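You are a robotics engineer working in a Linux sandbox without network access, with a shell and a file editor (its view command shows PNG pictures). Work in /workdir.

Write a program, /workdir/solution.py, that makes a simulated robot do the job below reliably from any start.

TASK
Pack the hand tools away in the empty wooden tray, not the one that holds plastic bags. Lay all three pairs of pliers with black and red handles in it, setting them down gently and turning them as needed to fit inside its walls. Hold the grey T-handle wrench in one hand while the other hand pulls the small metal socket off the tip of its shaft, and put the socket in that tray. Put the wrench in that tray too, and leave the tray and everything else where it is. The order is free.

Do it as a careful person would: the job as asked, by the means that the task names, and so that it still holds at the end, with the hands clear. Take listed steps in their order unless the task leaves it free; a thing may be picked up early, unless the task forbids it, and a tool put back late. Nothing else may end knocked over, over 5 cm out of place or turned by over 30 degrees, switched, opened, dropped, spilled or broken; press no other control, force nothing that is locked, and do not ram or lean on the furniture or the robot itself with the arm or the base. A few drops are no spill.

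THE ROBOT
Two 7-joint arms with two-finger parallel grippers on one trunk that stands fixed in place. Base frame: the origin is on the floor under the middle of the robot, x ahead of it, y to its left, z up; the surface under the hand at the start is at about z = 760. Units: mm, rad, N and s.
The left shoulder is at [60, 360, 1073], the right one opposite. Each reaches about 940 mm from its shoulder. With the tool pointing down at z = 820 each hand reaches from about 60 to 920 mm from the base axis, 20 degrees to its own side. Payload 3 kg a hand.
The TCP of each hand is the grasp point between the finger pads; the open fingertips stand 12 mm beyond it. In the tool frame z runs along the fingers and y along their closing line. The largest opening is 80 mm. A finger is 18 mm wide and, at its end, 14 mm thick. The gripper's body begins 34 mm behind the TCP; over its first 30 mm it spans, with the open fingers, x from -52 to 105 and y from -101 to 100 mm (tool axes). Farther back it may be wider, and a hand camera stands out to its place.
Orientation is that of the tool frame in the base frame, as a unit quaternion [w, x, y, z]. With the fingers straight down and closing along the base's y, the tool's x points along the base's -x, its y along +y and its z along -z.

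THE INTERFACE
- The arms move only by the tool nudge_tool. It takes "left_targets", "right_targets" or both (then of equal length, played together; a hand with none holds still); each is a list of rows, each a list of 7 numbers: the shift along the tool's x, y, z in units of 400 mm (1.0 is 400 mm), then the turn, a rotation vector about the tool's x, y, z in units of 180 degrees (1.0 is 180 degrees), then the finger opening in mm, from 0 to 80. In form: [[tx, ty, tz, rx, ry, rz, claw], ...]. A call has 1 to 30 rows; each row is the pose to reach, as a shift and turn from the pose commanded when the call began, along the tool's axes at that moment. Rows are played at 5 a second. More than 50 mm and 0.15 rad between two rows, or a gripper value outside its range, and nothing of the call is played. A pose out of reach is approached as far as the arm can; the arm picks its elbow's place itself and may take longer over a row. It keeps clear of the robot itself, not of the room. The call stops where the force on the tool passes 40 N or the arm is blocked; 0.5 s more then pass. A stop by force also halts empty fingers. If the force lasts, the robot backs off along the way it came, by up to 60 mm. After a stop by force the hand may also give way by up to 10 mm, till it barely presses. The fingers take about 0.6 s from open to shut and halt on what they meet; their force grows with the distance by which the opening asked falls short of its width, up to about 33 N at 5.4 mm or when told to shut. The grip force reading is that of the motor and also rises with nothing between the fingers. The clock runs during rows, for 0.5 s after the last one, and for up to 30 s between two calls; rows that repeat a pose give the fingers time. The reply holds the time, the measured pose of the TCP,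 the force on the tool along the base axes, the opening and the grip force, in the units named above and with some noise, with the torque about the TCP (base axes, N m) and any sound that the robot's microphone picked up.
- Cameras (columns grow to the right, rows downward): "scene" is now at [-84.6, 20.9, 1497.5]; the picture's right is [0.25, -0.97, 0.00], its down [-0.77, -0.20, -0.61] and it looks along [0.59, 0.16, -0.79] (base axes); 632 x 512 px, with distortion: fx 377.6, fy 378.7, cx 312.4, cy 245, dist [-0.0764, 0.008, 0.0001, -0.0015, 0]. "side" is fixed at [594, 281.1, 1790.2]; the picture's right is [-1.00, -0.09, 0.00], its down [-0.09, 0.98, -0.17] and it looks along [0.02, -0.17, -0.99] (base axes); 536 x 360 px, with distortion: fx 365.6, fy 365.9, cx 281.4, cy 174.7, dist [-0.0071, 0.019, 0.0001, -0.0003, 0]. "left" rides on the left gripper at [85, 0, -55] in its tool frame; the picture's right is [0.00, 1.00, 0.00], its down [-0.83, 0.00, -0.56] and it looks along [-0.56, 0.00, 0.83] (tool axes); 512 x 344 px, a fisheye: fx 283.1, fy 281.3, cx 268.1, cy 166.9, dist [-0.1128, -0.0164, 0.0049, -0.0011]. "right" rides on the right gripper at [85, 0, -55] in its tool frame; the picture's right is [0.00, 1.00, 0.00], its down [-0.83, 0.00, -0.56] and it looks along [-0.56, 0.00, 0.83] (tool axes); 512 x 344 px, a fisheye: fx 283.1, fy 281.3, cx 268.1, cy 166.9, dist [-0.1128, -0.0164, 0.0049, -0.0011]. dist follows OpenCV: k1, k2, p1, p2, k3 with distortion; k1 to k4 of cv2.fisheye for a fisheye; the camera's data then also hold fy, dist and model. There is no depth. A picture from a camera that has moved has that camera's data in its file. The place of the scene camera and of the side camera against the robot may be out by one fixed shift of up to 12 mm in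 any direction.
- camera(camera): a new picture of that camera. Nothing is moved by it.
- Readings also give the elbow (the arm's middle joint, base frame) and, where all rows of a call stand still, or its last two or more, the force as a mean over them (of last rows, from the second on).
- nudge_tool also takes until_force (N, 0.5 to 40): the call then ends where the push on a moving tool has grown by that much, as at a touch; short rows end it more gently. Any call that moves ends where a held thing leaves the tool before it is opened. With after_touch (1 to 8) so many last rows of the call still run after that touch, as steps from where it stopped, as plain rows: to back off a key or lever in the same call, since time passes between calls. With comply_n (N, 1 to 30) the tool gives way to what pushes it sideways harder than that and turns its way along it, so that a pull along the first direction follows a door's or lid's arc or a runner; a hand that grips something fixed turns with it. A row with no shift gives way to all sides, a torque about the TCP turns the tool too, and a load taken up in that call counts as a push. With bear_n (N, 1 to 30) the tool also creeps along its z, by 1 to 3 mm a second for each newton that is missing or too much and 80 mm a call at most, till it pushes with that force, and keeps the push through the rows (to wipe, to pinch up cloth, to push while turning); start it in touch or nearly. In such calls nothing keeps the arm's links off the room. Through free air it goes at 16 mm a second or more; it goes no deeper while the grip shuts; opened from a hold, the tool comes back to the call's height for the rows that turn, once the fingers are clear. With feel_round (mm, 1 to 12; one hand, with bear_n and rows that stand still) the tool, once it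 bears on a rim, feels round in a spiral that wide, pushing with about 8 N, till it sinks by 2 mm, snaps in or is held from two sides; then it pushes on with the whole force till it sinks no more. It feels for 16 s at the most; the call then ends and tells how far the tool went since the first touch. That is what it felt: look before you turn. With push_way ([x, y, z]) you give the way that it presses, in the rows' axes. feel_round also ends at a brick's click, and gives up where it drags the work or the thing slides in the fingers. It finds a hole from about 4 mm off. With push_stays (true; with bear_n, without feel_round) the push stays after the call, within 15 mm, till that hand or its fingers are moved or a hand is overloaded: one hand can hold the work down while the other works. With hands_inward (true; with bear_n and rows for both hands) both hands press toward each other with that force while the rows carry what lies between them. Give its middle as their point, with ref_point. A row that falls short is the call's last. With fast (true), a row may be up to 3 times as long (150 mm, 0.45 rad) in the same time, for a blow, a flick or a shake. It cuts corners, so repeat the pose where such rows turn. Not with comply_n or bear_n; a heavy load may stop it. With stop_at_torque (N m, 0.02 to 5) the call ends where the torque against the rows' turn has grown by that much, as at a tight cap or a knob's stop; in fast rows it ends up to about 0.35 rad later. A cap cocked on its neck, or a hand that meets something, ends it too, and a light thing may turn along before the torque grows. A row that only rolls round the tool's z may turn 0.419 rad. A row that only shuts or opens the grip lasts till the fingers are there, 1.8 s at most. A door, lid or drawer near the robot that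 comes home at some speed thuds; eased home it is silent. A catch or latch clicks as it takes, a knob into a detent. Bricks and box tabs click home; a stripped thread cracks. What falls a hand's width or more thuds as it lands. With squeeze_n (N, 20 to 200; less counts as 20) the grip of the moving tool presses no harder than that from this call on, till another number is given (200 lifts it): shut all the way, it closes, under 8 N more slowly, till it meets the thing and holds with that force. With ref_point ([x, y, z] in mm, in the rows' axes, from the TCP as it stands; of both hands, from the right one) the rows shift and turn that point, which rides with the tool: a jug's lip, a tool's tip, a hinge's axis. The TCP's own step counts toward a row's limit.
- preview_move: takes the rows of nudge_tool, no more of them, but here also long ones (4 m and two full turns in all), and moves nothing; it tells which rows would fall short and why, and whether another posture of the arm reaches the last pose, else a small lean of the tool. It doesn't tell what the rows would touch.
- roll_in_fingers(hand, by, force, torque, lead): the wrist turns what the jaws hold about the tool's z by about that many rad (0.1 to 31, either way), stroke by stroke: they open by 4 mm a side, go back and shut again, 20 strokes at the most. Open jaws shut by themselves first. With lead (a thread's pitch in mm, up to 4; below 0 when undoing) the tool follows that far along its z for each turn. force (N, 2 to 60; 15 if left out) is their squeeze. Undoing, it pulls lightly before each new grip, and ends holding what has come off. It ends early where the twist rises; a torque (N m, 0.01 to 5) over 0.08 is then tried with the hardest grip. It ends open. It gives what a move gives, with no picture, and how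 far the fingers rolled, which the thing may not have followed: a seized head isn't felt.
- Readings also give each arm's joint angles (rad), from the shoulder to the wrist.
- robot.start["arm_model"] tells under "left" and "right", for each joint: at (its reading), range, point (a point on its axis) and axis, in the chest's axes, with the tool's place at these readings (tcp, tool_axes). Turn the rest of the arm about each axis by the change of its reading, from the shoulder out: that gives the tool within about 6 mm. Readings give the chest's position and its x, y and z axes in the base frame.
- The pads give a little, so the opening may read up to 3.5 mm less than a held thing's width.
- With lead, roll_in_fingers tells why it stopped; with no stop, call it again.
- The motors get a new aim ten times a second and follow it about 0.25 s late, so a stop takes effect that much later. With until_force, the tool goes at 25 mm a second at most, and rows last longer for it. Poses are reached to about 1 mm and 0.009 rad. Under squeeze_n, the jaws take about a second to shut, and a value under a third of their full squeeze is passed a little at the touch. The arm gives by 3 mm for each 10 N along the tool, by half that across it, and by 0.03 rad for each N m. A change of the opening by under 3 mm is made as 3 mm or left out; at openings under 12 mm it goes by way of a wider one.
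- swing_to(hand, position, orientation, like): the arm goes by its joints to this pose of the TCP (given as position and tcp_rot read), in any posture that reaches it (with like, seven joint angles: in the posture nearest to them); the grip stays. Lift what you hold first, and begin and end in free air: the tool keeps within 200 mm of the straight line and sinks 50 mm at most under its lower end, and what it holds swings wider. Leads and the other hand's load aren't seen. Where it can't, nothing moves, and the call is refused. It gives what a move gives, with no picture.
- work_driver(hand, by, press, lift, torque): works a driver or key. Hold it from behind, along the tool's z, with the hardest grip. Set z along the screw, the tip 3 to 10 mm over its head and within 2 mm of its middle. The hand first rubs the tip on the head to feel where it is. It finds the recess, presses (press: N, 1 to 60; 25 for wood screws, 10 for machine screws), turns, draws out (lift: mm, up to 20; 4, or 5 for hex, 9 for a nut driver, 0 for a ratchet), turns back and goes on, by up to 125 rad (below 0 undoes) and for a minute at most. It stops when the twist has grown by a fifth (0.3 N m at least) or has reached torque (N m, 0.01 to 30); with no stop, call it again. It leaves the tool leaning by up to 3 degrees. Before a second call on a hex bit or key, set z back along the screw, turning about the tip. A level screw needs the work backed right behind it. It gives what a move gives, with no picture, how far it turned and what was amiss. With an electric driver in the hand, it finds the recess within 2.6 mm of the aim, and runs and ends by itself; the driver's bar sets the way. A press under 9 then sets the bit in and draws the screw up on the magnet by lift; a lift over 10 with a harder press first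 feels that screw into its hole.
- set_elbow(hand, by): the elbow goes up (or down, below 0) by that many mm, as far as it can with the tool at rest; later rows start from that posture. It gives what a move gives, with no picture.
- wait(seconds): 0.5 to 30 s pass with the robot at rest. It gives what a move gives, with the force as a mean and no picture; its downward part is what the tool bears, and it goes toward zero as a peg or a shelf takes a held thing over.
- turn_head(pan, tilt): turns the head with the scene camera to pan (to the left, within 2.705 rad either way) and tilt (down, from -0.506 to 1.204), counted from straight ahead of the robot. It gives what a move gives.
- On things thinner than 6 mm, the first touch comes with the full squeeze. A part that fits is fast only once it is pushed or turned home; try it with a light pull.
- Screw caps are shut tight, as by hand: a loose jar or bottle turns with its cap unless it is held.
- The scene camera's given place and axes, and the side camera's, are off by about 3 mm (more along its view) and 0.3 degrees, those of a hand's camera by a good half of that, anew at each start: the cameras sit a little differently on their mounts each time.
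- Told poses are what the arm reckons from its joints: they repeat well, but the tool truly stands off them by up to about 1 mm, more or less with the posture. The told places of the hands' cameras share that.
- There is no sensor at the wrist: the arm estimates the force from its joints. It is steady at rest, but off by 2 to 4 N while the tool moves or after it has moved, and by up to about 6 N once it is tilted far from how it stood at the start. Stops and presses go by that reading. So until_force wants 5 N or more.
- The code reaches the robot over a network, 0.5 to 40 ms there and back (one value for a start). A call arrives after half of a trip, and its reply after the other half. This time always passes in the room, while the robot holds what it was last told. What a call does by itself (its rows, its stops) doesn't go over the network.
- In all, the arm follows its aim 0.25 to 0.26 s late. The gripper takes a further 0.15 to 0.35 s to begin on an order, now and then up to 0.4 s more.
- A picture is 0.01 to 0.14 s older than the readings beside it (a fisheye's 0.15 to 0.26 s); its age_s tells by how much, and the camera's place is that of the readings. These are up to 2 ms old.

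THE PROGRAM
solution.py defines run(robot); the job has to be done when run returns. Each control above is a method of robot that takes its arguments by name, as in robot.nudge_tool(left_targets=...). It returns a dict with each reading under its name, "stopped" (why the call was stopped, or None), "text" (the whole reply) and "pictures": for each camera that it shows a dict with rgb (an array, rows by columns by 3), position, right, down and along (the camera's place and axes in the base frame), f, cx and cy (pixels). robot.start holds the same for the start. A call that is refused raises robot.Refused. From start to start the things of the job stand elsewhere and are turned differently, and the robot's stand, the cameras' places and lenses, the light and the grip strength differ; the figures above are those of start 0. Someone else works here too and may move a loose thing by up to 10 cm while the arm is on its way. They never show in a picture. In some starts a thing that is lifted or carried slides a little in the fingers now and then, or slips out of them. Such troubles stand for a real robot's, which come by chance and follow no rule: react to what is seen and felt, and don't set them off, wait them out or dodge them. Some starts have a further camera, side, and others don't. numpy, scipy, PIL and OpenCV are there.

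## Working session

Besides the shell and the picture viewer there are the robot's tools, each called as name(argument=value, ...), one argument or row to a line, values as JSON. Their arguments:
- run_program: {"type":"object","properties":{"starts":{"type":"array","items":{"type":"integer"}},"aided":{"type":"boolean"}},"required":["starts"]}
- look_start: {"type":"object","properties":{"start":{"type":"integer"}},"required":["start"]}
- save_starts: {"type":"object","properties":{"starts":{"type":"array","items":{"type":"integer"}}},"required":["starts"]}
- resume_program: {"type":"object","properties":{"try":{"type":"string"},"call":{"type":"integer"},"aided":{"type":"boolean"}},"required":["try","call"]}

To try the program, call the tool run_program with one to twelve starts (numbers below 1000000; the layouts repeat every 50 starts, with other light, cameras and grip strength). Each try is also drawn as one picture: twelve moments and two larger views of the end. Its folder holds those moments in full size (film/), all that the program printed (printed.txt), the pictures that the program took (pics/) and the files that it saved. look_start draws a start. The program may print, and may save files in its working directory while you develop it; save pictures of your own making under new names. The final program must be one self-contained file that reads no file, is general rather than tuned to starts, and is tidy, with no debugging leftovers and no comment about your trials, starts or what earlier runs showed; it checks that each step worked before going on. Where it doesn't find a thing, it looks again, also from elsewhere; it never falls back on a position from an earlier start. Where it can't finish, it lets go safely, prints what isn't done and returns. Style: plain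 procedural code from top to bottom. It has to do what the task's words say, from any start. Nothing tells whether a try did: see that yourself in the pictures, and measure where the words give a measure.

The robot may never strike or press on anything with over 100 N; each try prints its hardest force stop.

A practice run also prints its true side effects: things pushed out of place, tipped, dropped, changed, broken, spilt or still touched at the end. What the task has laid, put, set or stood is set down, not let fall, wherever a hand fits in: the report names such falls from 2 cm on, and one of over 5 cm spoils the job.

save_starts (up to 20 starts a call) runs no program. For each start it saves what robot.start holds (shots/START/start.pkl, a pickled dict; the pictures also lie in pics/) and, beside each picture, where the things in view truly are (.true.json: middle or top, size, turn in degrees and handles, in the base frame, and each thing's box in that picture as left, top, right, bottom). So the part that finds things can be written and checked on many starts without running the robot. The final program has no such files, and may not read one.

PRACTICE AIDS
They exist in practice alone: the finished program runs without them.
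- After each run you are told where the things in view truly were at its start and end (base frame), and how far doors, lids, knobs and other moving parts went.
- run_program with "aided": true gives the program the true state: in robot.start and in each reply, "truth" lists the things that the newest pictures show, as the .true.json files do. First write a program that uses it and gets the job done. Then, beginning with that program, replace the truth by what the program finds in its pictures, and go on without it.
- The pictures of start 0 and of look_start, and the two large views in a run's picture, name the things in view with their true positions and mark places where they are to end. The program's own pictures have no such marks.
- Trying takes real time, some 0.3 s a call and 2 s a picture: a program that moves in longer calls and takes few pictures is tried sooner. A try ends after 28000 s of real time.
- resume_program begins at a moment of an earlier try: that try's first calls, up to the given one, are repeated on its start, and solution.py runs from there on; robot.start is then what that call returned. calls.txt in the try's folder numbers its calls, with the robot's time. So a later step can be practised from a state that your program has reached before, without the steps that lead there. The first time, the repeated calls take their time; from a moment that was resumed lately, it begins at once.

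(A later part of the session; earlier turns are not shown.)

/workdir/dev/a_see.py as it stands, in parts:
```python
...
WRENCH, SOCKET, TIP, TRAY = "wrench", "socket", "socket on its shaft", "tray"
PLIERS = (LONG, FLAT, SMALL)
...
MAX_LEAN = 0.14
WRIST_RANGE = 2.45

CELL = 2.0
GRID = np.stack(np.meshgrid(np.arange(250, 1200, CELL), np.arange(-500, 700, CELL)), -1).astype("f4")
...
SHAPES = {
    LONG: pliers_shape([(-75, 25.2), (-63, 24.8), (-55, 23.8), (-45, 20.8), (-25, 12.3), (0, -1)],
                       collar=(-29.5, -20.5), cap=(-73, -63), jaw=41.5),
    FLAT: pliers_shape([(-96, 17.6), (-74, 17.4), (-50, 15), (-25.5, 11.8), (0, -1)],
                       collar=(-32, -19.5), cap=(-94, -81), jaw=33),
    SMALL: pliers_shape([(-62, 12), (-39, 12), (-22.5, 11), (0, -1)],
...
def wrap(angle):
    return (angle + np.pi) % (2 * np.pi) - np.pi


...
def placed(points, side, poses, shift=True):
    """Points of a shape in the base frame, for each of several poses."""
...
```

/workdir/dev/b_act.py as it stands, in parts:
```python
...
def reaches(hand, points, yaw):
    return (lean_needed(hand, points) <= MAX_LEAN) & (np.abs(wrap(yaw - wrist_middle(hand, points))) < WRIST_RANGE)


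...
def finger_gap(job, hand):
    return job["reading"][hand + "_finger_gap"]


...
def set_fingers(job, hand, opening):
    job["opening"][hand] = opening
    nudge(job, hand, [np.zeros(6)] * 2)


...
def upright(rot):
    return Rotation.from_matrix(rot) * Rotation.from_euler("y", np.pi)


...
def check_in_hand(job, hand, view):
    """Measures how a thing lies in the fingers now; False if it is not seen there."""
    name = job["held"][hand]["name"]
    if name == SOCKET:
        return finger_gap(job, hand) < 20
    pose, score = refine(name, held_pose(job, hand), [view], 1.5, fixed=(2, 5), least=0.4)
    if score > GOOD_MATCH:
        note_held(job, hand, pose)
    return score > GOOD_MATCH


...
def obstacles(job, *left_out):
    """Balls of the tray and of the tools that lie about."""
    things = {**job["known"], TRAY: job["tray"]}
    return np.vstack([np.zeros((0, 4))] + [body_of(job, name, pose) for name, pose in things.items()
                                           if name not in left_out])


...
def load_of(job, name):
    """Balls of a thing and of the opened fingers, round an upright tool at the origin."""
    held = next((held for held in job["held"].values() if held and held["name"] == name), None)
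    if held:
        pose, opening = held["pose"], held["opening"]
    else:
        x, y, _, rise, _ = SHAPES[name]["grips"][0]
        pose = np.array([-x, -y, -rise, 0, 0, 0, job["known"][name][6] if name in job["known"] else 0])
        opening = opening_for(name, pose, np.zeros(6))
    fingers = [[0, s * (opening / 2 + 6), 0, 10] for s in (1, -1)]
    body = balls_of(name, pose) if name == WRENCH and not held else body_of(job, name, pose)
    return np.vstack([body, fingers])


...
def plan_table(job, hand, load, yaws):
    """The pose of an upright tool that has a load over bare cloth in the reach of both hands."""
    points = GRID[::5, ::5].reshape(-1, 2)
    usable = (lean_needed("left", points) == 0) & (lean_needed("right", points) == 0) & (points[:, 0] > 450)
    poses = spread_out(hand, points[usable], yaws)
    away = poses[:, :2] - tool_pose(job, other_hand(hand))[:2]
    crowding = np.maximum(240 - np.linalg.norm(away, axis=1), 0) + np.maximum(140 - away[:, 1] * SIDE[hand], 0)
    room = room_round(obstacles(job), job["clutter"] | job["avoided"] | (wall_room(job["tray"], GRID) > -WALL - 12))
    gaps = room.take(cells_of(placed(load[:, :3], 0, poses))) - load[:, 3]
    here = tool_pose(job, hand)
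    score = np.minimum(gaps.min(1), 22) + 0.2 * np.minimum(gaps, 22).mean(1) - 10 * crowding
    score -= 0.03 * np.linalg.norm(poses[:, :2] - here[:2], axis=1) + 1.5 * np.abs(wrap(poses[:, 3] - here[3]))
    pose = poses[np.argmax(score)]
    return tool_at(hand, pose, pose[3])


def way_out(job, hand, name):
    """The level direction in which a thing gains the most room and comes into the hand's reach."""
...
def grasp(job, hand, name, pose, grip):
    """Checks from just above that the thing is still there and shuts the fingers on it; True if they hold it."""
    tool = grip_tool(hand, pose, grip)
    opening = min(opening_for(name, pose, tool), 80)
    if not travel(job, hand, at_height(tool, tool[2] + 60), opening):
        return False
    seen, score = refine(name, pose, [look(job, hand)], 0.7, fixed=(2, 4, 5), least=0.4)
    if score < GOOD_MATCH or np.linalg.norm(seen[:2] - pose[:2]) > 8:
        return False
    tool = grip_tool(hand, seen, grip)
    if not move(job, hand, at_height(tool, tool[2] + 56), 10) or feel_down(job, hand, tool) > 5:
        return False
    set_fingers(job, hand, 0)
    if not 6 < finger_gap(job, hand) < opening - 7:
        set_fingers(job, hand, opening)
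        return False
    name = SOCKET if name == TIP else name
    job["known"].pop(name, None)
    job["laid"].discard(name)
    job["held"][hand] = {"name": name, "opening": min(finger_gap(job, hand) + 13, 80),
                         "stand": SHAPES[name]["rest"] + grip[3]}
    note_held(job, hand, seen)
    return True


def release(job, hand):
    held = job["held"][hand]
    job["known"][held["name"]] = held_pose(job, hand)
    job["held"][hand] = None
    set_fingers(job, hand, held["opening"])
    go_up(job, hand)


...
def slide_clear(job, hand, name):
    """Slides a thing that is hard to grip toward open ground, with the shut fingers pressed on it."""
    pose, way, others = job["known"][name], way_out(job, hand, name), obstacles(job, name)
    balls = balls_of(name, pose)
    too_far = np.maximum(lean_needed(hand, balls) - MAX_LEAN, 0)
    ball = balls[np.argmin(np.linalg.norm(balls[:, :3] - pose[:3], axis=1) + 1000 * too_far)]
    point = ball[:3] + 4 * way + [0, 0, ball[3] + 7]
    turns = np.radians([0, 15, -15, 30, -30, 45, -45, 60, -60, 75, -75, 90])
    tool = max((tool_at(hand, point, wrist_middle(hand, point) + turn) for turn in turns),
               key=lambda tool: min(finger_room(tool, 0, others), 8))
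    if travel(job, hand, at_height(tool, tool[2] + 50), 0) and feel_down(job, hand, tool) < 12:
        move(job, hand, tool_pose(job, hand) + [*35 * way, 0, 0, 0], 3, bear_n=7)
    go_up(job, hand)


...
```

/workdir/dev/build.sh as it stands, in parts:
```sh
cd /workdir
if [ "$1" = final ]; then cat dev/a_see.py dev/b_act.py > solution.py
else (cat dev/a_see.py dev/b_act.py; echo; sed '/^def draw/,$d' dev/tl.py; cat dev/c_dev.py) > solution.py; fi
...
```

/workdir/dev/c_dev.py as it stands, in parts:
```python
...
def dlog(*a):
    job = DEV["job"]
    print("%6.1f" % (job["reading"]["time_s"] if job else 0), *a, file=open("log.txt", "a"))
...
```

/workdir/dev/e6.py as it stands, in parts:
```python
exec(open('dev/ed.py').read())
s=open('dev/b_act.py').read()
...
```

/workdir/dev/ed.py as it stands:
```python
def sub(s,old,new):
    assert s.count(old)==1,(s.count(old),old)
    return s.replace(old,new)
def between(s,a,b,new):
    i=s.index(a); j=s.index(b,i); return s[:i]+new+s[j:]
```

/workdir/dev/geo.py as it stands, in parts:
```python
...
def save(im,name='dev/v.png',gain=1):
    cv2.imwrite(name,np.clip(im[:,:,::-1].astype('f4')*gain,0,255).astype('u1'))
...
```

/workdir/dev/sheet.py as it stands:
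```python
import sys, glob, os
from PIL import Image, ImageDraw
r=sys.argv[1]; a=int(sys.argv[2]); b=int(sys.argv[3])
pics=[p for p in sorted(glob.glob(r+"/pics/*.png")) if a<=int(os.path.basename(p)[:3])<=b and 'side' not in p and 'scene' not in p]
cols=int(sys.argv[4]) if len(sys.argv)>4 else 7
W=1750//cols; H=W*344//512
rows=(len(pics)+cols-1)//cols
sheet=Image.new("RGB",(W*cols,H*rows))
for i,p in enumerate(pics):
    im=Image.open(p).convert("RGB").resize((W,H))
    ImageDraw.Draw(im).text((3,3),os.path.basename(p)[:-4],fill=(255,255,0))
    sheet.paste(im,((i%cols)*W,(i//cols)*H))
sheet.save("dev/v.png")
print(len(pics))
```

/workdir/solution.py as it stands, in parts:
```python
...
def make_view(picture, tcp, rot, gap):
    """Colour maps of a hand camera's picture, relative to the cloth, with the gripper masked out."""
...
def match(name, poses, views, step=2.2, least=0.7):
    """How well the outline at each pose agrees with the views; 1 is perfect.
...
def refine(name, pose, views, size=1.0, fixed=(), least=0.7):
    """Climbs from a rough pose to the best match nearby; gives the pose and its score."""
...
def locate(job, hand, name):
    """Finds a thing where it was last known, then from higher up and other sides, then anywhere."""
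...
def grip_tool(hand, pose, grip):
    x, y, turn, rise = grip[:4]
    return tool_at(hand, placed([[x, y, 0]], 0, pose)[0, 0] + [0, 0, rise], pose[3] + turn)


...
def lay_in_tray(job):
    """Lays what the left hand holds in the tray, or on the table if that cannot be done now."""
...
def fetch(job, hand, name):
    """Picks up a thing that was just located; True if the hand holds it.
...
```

```bash
cd /workdir && python - <<'EOF'
import glob
from PIL import Image, ImageDraw
runs = sorted(glob.glob('runs/021_*'))
W,H=440,296
sheet=Image.new("RGB",(W*4,H*3))
for i,r in enumerate(runs):
    pics=sorted(glob.glob(r+"/pics/*_left.png"))
    im=Image.open(pics[-1]).convert("RGB").resize((W,H),Image.LANCZOS).point(lambda v:min(255,int(255*(v/255)**0.75)))
    ImageDraw.Draw(im).text((5,5),r,fill=(255,255,0))
    sheet.paste(im,((i%4)*W,(i//4)*H))
sheet.save("dev/v2.png")
EOF
python dev/sheet.py runs/021_start1136 1 999 10
```

```text
80
```

View /workdir/dev/v2.png

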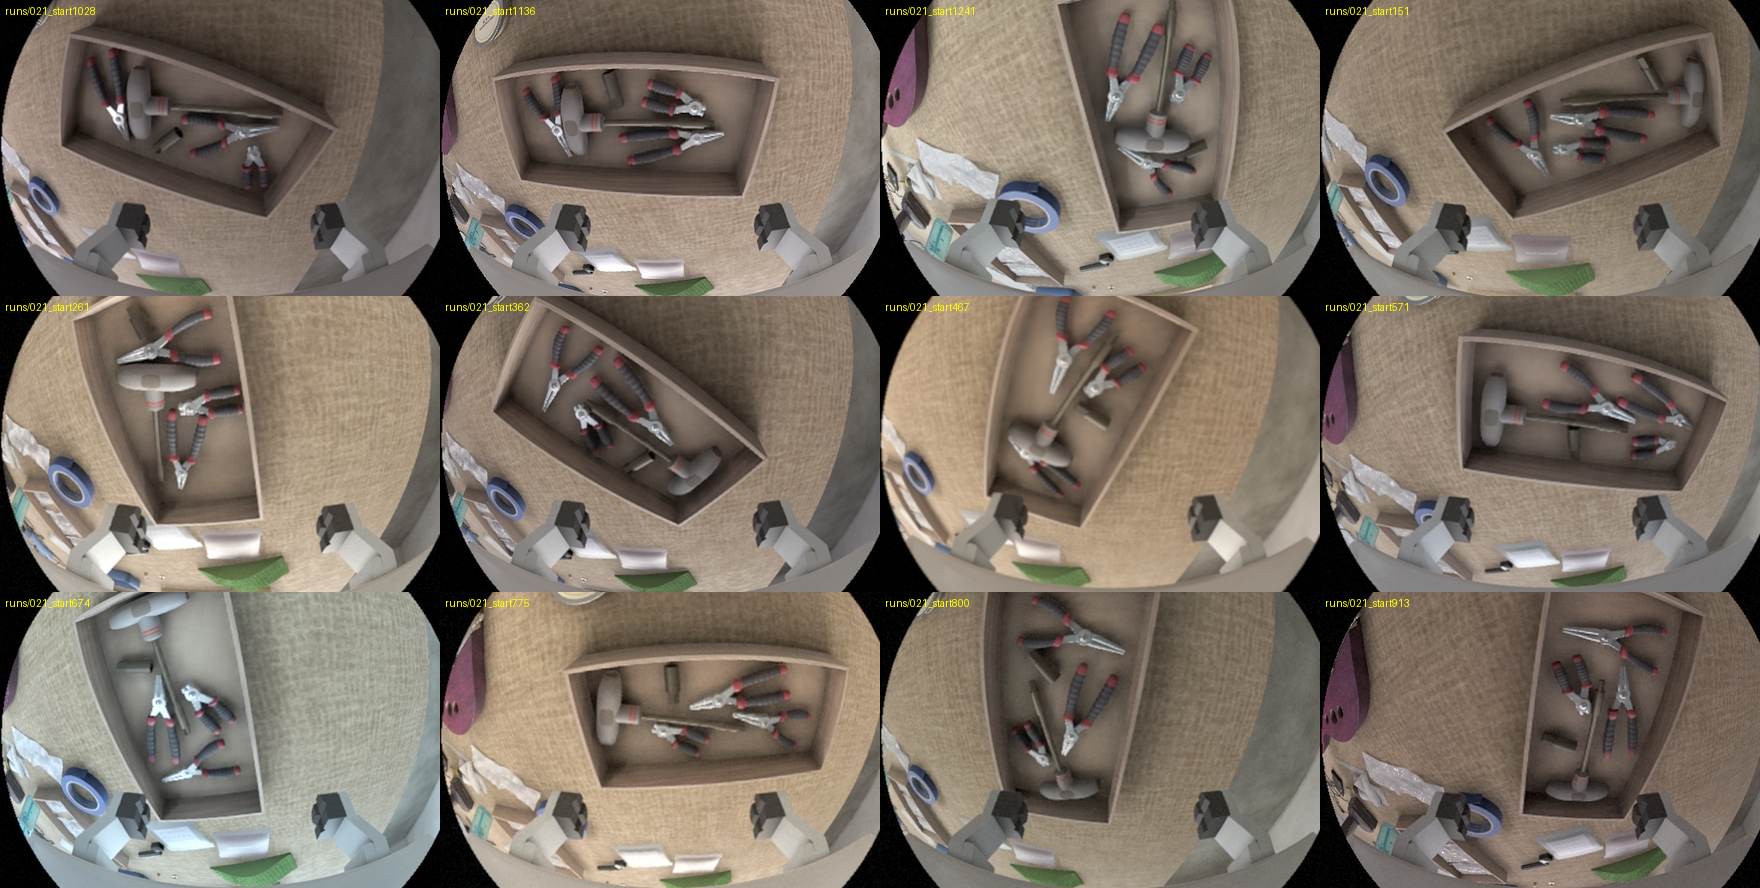

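View /workdir/dev/v.png

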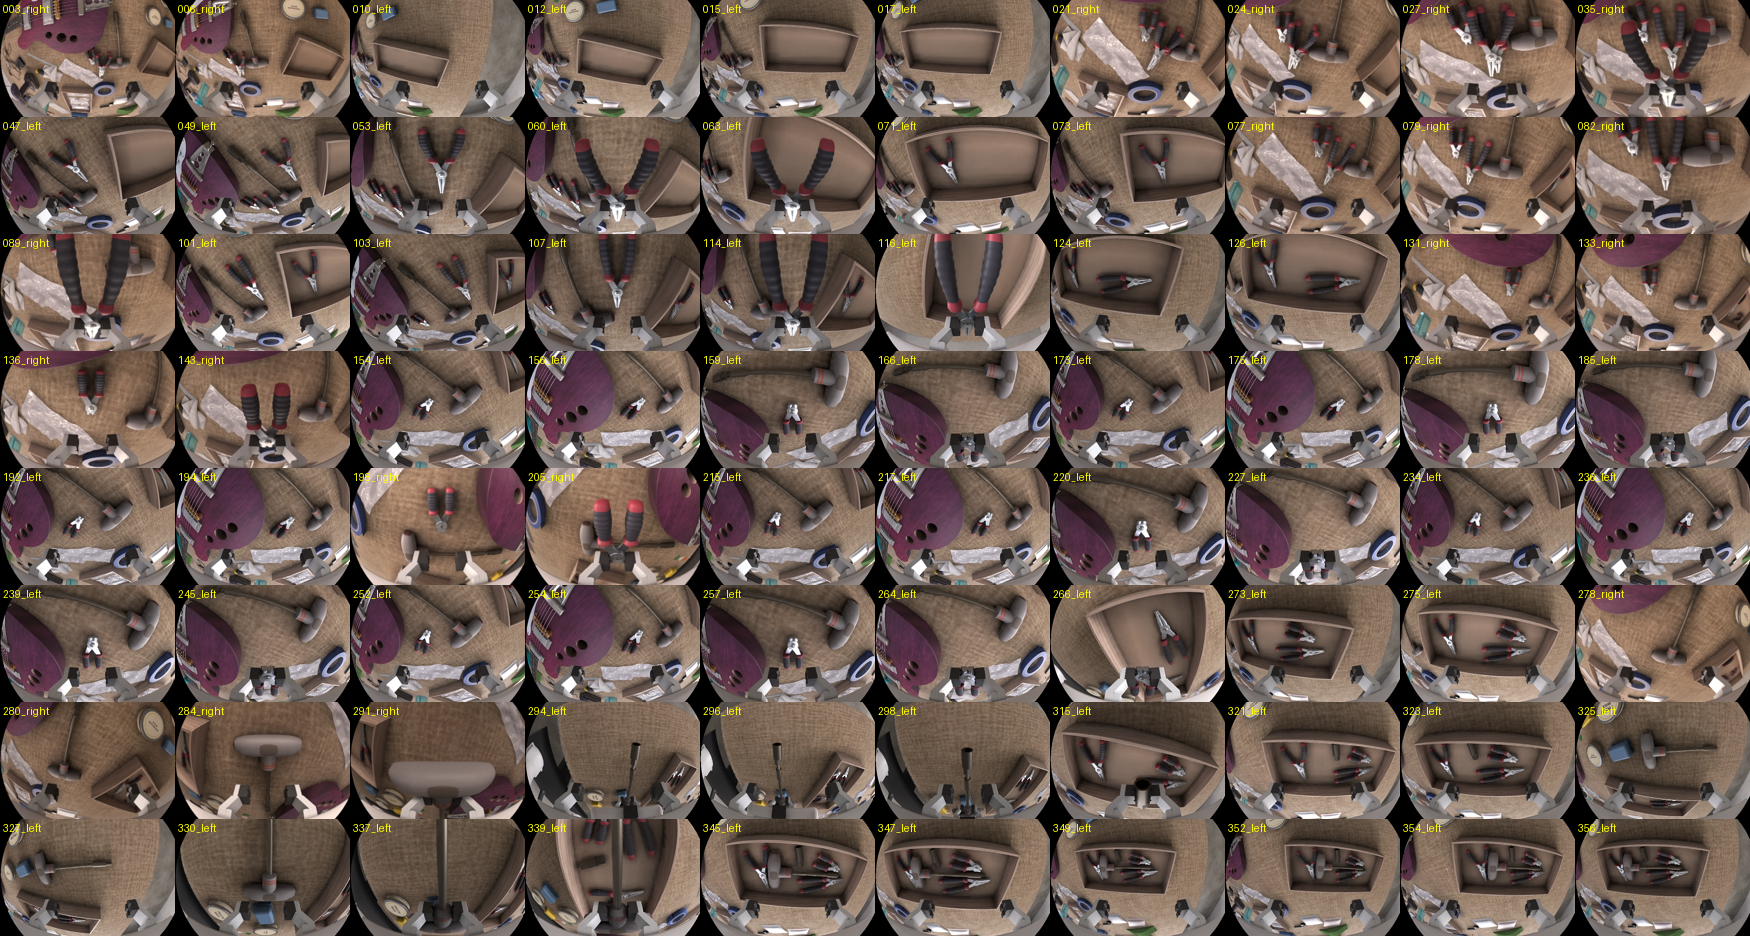

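```bash
cd /workdir && python dev/sheet.py runs/021_start261 1 999 10; cp dev/v.png dev/v2.png; python dev/sheet.py runs/021_start571 1 999 10
```

```text
63
63
```

View /workdir/dev/v2.png

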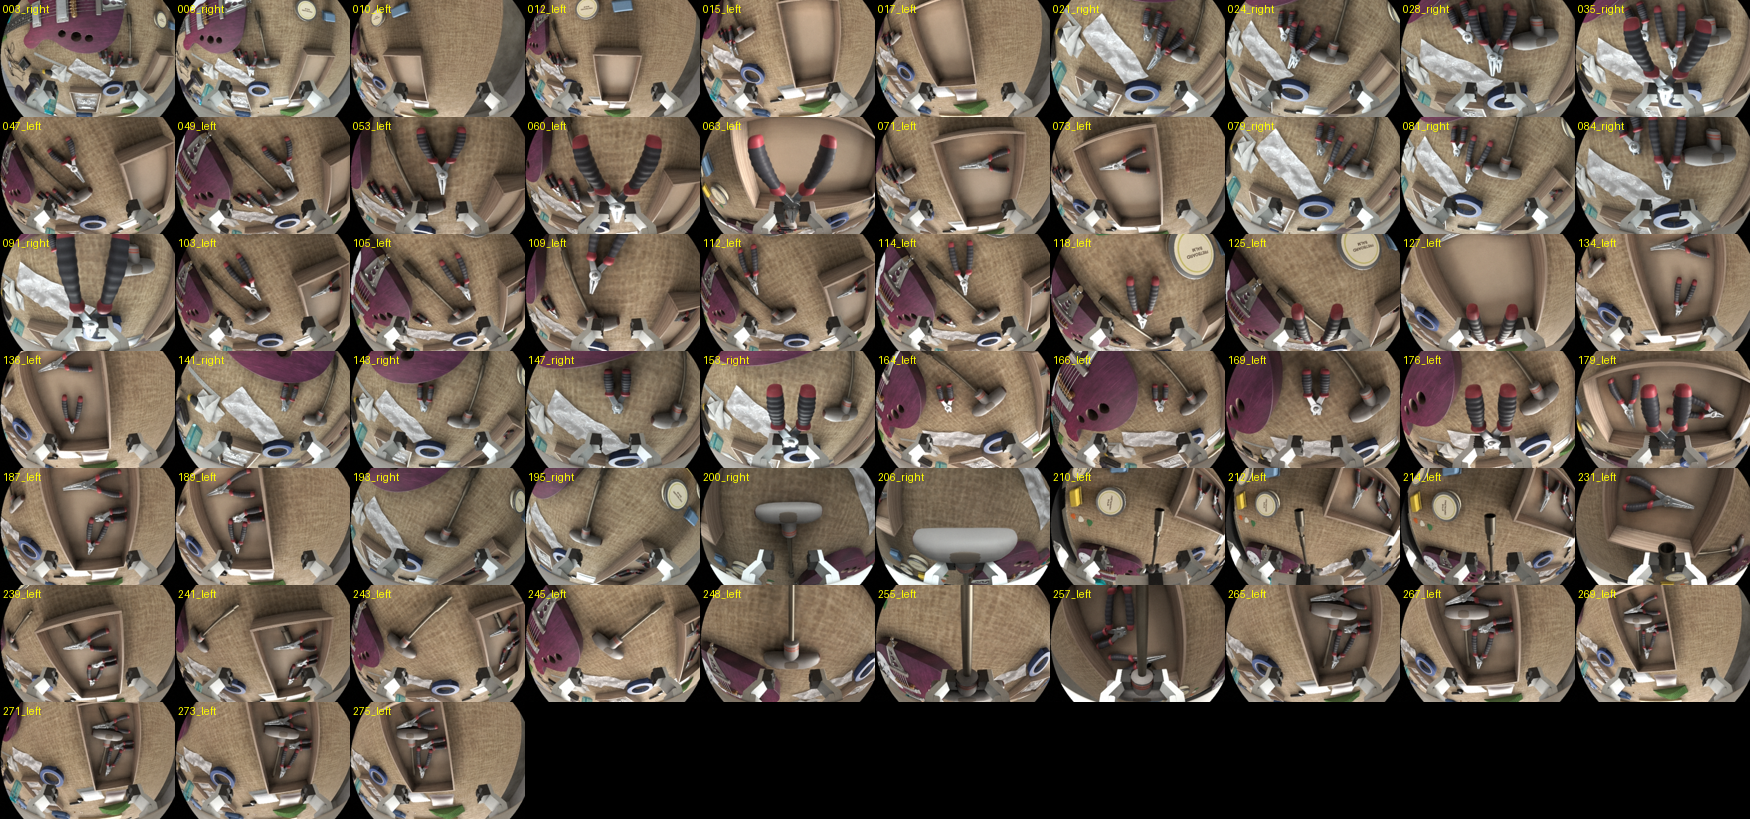

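View /workdir/dev/v.png

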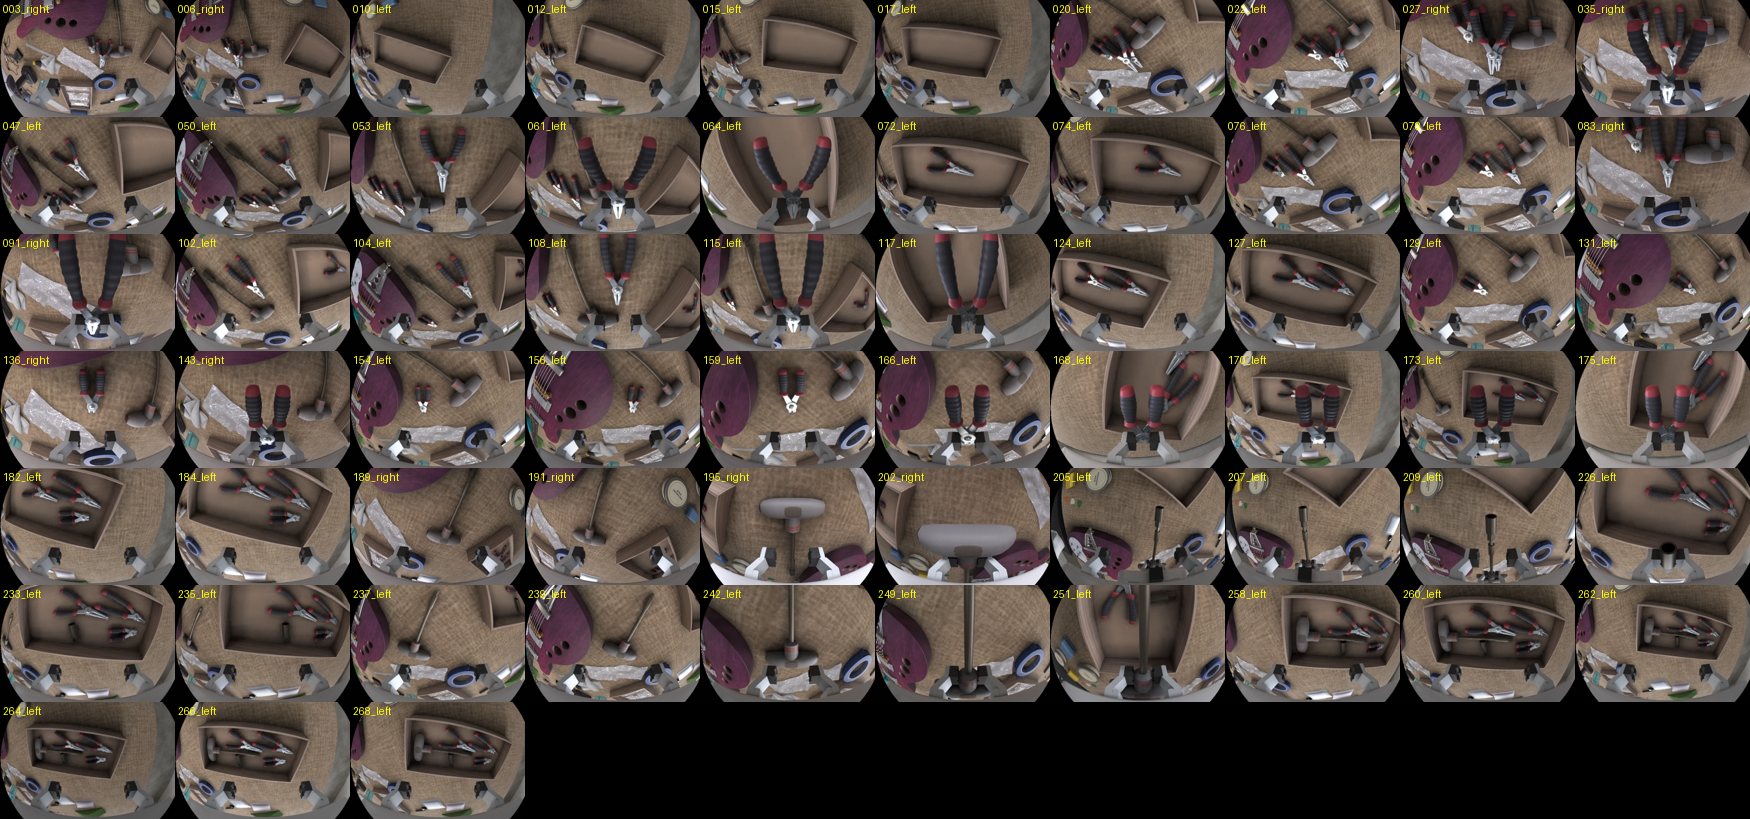

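```bash
cd /workdir && cat runs/021_start1136/pics/166_left.json | head -c 900; echo; python - <<'EOF'
from PIL import Image
ids=[166,185,227,245,264,266]
sheet=Image.new("RGB",(1500,720))
for i,k in enumerate(ids):
    im=Image.open(f'/workdir/runs/021_start1136/pics/{k}_left.png').crop((186,224,352,344)).resize((500,360),Image.LANCZOS)
    sheet.paste(im,((i%3)*500,(i//3)*360))
sheet.save('/workdir/dev/v.png')
EOF
```

```text
{"position": [666.5, -42.3, 912.6], "right": [0.9622, 0.2726, 0.0018], "down": [0.2235, -0.7927, 0.5672], "along": [0.1562, -0.5453, -0.8236], "f": 283.1, "cx": 268.1, "cy": 166.9, "fy": 281.3, "dist": [-0.1128, -0.0164, 0.0049, -0.0011], "model": "fisheye", "age_s": 0.208}
```

View /workdir/dev/v.png

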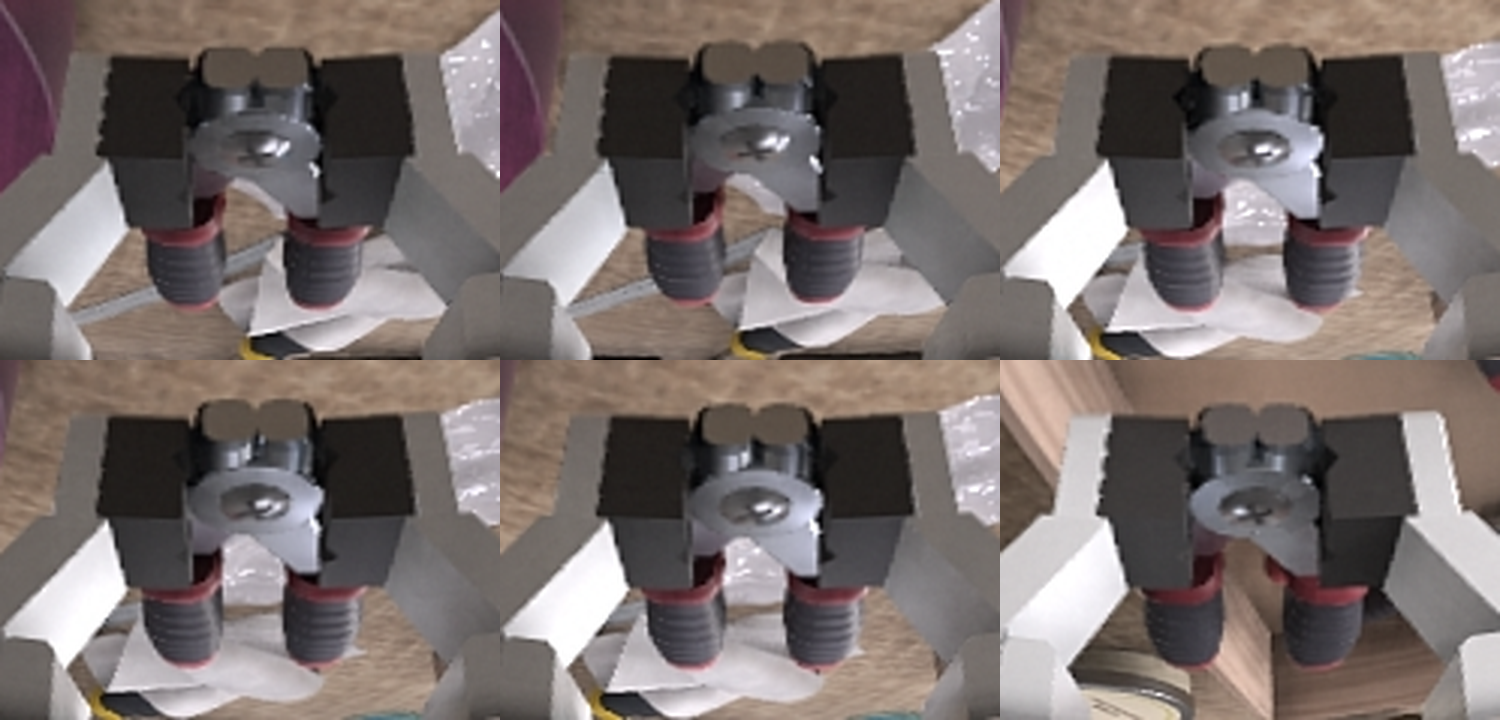

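```bash
cd /workdir && cat > dev/inhand.py <<'EOF'
import sys, json, numpy as np
sys.path.insert(0,'/workdir')
from PIL import Image
import solution as S
from scipy.spatial.transform import Rotation
def load(path, gap):
    p=json.load(open(path+'.json')); p['rgb']=np.array(Image.open(path+'.png').convert('RGB'))
    A=np.array([p['right'],p['down'],p['along']]).T
    T=np.array([[0,1,0],[-0.83,0,-0.56],[-0.56,0,0.83]]).T
    rot=Rotation.from_matrix(A@np.linalg.inv(T)).as_matrix()
    tcp=np.array(p['position'])-rot@[85,0,-55]
    return S.make_view(p,tcp,rot,gap),tcp,rot
for k in [166,185,227,245,264,266]:
    v,tcp,rot=load(f'runs/021_start1136/pics/{k}_left',15.5)
    up=S.upright(rot)
    ang=(up*Rotation.from_euler('ZYX',[np.pi,0,0])).as_euler('ZYX')
    pose=np.array([*(tcp+up.apply([2,0,-7.5])),*ang,0])
    out=[]
    for least in (0.4,0.1):
        q,s=S.refine(S.SMALL,pose,[v],1.5,fixed=(2,5),least=least)
        out.append((round(s,2),np.round(q-pose,2).tolist()))
    print(k,round(float(S.match(S.SMALL,pose,[v],least=0.4)[0]),2),out)
EOF
python dev/inhand.py; grep -n "check_in_hand\|def plan_table" dev/b_act.py
```

```text
166 0.02 [(0.27, [0.15, 1.47, -0.0, -0.18, -0.04, 0.0, 0.04]), (0.51, [-2.12, -4.25, -0.0, -0.04, -0.23, 0.0, 0.13])]
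185 0.0 [(0.27, [-1.98, -0.38, 0.0, -0.1, -0.12, 0.0, 0.04]), (0.39, [-2.64, -1.71, 0.0, -0.06, -0.19, 0.0, 0.07])]
227 -0.07 [(0.28, [-1.71, -3.55, 0.0, -0.26, -0.11, 0.0, 0.06]), (0.33, [-8.03, -5.36, 0.0, -0.13, -0.18, 0.0, 0.19])]
245 -0.0 [(0.25, [-8.62, -6.38, 0.0, -0.03, -0.19, 0.0, 0.05]), (0.31, [-9.03, -4.33, 0.0, -0.03, -0.17, 0.0, 0.0])]
264 -0.06 [(0.27, [-2.03, -2.95, 0.0, -0.26, -0.11, 0.0, 0.06]), (0.32, [-14.33, 0.17, 0.0, 0.01, -0.12, 0.0, 0.09])]
266 0.25 [(0.5, [-0.57, 0.06, 0.0, 0.03, 0.12, 0.0, 0.0]), (0.77, [-0.48, 1.83, 0.0, -0.1, 0.13, 0.0, 0.23])]
272:def check_in_hand(job, hand, view):
436:def plan_table(job, hand, load, yaws):
520:    if job["held"][hand] and not check_in_hand(job, hand, look(job, hand)):
545:        check_in_hand(job, "left", view)
```

```bash
cd /workdir && cp dev/b_act.py dev/b_act_020.py && cp dev/a_see.py dev/a_see_020.py && python - <<'EOF'
exec(open('dev/ed.py').read())
s=open('dev/b_act.py').read()
s=sub(s,'''    """Measures how a thing lies in the fingers now; False if it is not seen there."""
    name = job["held"][hand]["name"]
    if name == SOCKET:
        return finger_gap(job, hand) < 20
''','''    """Measures how a thing lies in the fingers now; False if it is not there.

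    The socket, and pliers whose handles point away from the camera, are judged by the fingers' gap alone.
    """
    held = job["held"][hand]
    name, marks = held["name"], SHAPES[held["name"]]["marks"]
    if name == SOCKET or (name in PLIERS and placed(marks[:, :3], marks[:, 3], held["pose"])[..., 0].min() > 0):
        return abs(finger_gap(job, hand) - held["width"]) < 5
''')
s=sub(s,'''    job["held"][hand] = {"name": name, "opening": min(finger_gap(job, hand) + 13, 80),
                         "stand": SHAPES[name]["rest"] + grip[3]}
''','''    job["held"][hand] = {"name": name, "width": finger_gap(job, hand), "stand": SHAPES[name]["rest"] + grip[3]}
''')
s=sub(s,'''        pose, opening = held["pose"], held["opening"]
''','''        pose, opening = held["pose"], held["width"] + LET_GO
''')
s=sub(s,'''    set_fingers(job, hand, held["opening"])
''','''    set_fingers(job, hand, min(held["width"] + LET_GO, 80))
''')
s=sub(s,'''    """The pose of an upright tool that has a load over bare cloth in the reach of both hands."""
''','''    """The pose of an upright tool that has a load over bare cloth, where both hands can take it."""
''')
s=sub(s,'''    score -= 0.03 * np.linalg.norm(poses[:, :2] - here[:2], axis=1) + 1.5 * np.abs(wrap(poses[:, 3] - here[3]))
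''','''    score -= 0.03 * np.linalg.norm(poses[:, :2] - here[:2], axis=1) + 1.5 * np.abs(wrap(poses[:, 3] - here[3]))
    score += 6 * reaches("left", poses, poses[:, 3] + job["held"][hand]["pose"][3])
''')
s=sub(s,'''    pose, way, others = job["known"][name], way_out(job, hand, name), obstacles(job, name)
''','''    job["laid"].discard(name)
    pose, way, others = job["known"][name], way_out(job, hand, name), obstacles(job, name)
''')
open('dev/b_act.py','w').write(s)
a=open('dev/a_see.py').read()
a=sub(a,"WRIST_RANGE = 2.45\n","WRIST_RANGE = 2.45\nLET_GO = 13.0\n")
open('dev/a_see.py','w').write(a)
EOF
grep -n '"opening"\]' dev/*.py | grep -v _020 | grep -v good_; cat dev/build.sh; sed -n 1,60p dev/x_scramble.py; ls dev
```

```text
dev/b_act.py:59:    rows = [[float(value) for value in (*row, job["opening"][hand])] for row in rows]
dev/b_act.py:74:    job["opening"][hand] = opening
dev/b_act.py:105:        job["opening"][hand] = opening
dev/d_inject.py:8:    job["robot"].nudge_tool(**{side + "_targets": [[0, 0, 0, 0, 0, 0, held["opening"] + 6]] * 2})
dev/e6.py:4:    rows = [[float(value) for value in (*row, job["opening"][hand])] for row in rows]
dev/e6.py:7:    rows = [[float(value) for value in (*row, job["opening"][hand])] for row in rows]
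dev/sol_014.py:529:    rows = [[float(value) for value in (*row, job["opening"][hand])] for row in rows]
dev/sol_014.py:540:    job["opening"][hand] = opening
dev/sol_014.py:571:        job["opening"][hand] = opening
dev/sol_014.py:814:        pose, opening = held["pose"], held["opening"]
dev/sol_014.py:940:    set_fingers(job, hand, held["opening"])
dev/sol_014.py:1257:    job["robot"].nudge_tool(**{side + "_targets": [[0, 0, 0, 0, 0, 0, held["opening"] + 6]] * 2})
cd /workdir
if [ "$1" = final ]; then cat dev/a_see.py dev/b_act.py > solution.py
else (cat dev/a_see.py dev/b_act.py; echo; sed '/^def draw/,$d' dev/tl.py; cat dev/c_dev.py) > solution.py; fi
python -c "import solution" && wc -l solution.py; rm -rf __pycache__

# ======== practice only: put things into awkward places to exercise the recovery
SCR = set()
_pull_socket2, _pack2, _way_out2 = pull_socket, pack, way_out
def pull_socket(job):
    if "w" not in SCR:
        SCR.add("w")
        if locate(job, "left", WRENCH):
            park(job, "right")
            if grasp(job, "left", WRENCH, job["known"][WRENCH], (-1, 0, 0, 1.5)) and lift(job, "left"):
                lay_on_table(job, "left", [60, 75, 90])
        dlog("> SCRAMBLED wrench")
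    _pull_socket2(job)
def pack(job, name):
    global way_out
    _pack2(job, name)
    if name in (SOCKET, SMALL, WRENCH) and name not in SCR:
        SCR.add(name)
        for k in range(2):
            t, p = job["tray"], job["known"][name]
            a, b = heading(t[3]), heading(t[3] + np.pi / 2)
            body = balls_of(name, p); loc = np.c_[(body[:, :3] - t[:3]) @ a, (body[:, :3] - t[:3]) @ b]
            s = np.sign(loc.mean(0)); free = TRAY_IN - (loc * s + body[:, 3:]).max(0) - (5 if name == SOCKET else 2)
            d = np.minimum(np.maximum(free, 0), 35) * s * [name == SOCKET, 1]
            if np.linalg.norm(d) < 4: break
            way_out = lambda *_: (a * d[0] + b * d[1]) / 35
            slide_clear(job, "left", name); way_out = _way_out2
            locate(job, "left", name)
        job["laid"].discard(name); dlog("> SCRAMBLED", name)
        _pack2(job, name)
a_see.py
a_see_020.py
avg.py
avg_flat.npy
avg_long.npy
avg_nut .npy
avg_smal.npy
avg_t-ha.npy
b_act.py
b_act_020.py
base.py
build.sh
c_dev.py
d_inject.py
e1.py
e2.py
e3.py
e4.py
e5.py
e6.py
ed.py
ends.py
geo.py
good_013.py
good_016.py
good_020.py
inhand.py
lg.sh
list.py
o1.txt
o2.txt
p1.py
retest.py
sheet.py
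show.py
sock.py
sock2.py
sock3.py
sock4.py
sock5.py
sock6.py
sockset.pkl
sol_014.py
summ.py
t2.py
t3.py
t4.py
t5.py
t6.py
tl.py
tp.py
tplan.py
tt.py
v.png
v1.png
v2.png
x_inpack.py
x_scramble.py
```

```bash
cd /workdir && sed -i 's/held\["opening"\] + 6/min(held["width"] + 19, 80)/' dev/d_inject.py && cat > dev/x_flip.py <<'EOF'

# ======== practice only: force the reversed grip on pliers and the end-on grip on the socket
_best_grip3, _pack3 = best_grip, pack
FL = set()
def best_grip(job, hand, name, variety=0.0):
    score, grip = _best_grip3(job, hand, name, variety)
    if grip and name in PLIERS:
        g = (grip[0], grip[1], grip[2] + np.pi if abs(grip[2]) < 1 else grip[2], grip[3])
        t = grip_tool(hand, job["known"][name], g)
        if reaches(hand, t, t[3]):
            return score, g
    return score, grip
def pack(job, name):
    _pack3(job, name)
    if name == SOCKET and name not in FL:
        FL.add(name)
        keep = SHAPES[SOCKET]["grips"]
        SHAPES[SOCKET]["grips"] = [(0, 0, np.pi / 2, 6.5, 0)]
        job["laid"].discard(name); dlog("> END-ON socket")
        if locate(job, "left", name) and best_grip(job, "left", name)[0] > 0 and fetch(job, "left", name):
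            SHAPES[SOCKET]["grips"] = keep
            dlog("> held end-on", finger_gap(job, "left"))
            lay_in_tray(job)
        SHAPES[SOCKET]["grips"] = keep
        _pack3(job, name)
EOF
sh dev/build.sh && cat dev/x_flip.py >> solution.py && python -c "import solution" && rm -rf __pycache__; cat dev/lg.sh dev/summ.py | head -50
```

```text
1310 solution.py
# lg.sh run from to : compact log
awk -v a=$2 -v b=$3 '{ if ($1+0>0) t=$1+0; if (t>=a && t<=b) print }' runs/$1/log.txt | grep -v -e '-> None' | sed -e 's/  */ /g' -e 's/stopped in row//' -e 's/the force on the tool changed by as much.*/touch/' -e 's/ pliers//g' | cut -c1-170
# summ.py GLOB : one line a run (aided runs also show true end positions and true drop at release)
import sys,pickle,glob,re
exec(open('dev/a_see.py').read()); exec(open('dev/tl.py').read())
for d in sorted(glob.glob(sys.argv[1])):
    L=open(d+'/log.txt').read().split('\n'); P=pickle.load(open(d+'/pics.pkl','rb'))
    ctx=''; downs=[]
    for l in L:
        m=re.match(r' *[\d.]+ > (\w+)',l)
        if m: ctx=m[1]
        if 'feel_down' in l and ctx.startswith('lay'): downs.append(('T' if ctx=='lay_in_tray' else 't')+'%.0f'%(float(l.split('->')[1])-3))
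    txt='\n'.join(L); out=[d[5:],'down',*downs,'| short',txt.count('SHORT'),'miss',txt.count('grasp -> False'),'trayF',txt.count('(view) -> False'),'surv',txt.count('> survey'),'slip',txt.count('left the tool'),'tb',txt.count('Traceback')]
    tr=sum([p[2] for p in P[-6:]],[]); t=tpose(tr,TRAY)
    if t is not None:
        out.append('| room')
        for n in TOOLS:
            p=tpose(tr,n) if n!=SOCKET else tpose(sum([p[2] for p in P[-14:]],[]),n)
            if p is None: out.append('?'); continue
            b=balls_of(n,p); out.append('%.0f/%.0f'%((wall_room(t,b)-b[:,3]).min(),p[2]))
    m=re.findall(r'fit socket \[\d+, \d+\].*err (\[.*?\])',txt); out+=['tip',*m[:1]]
    print(*out)
```

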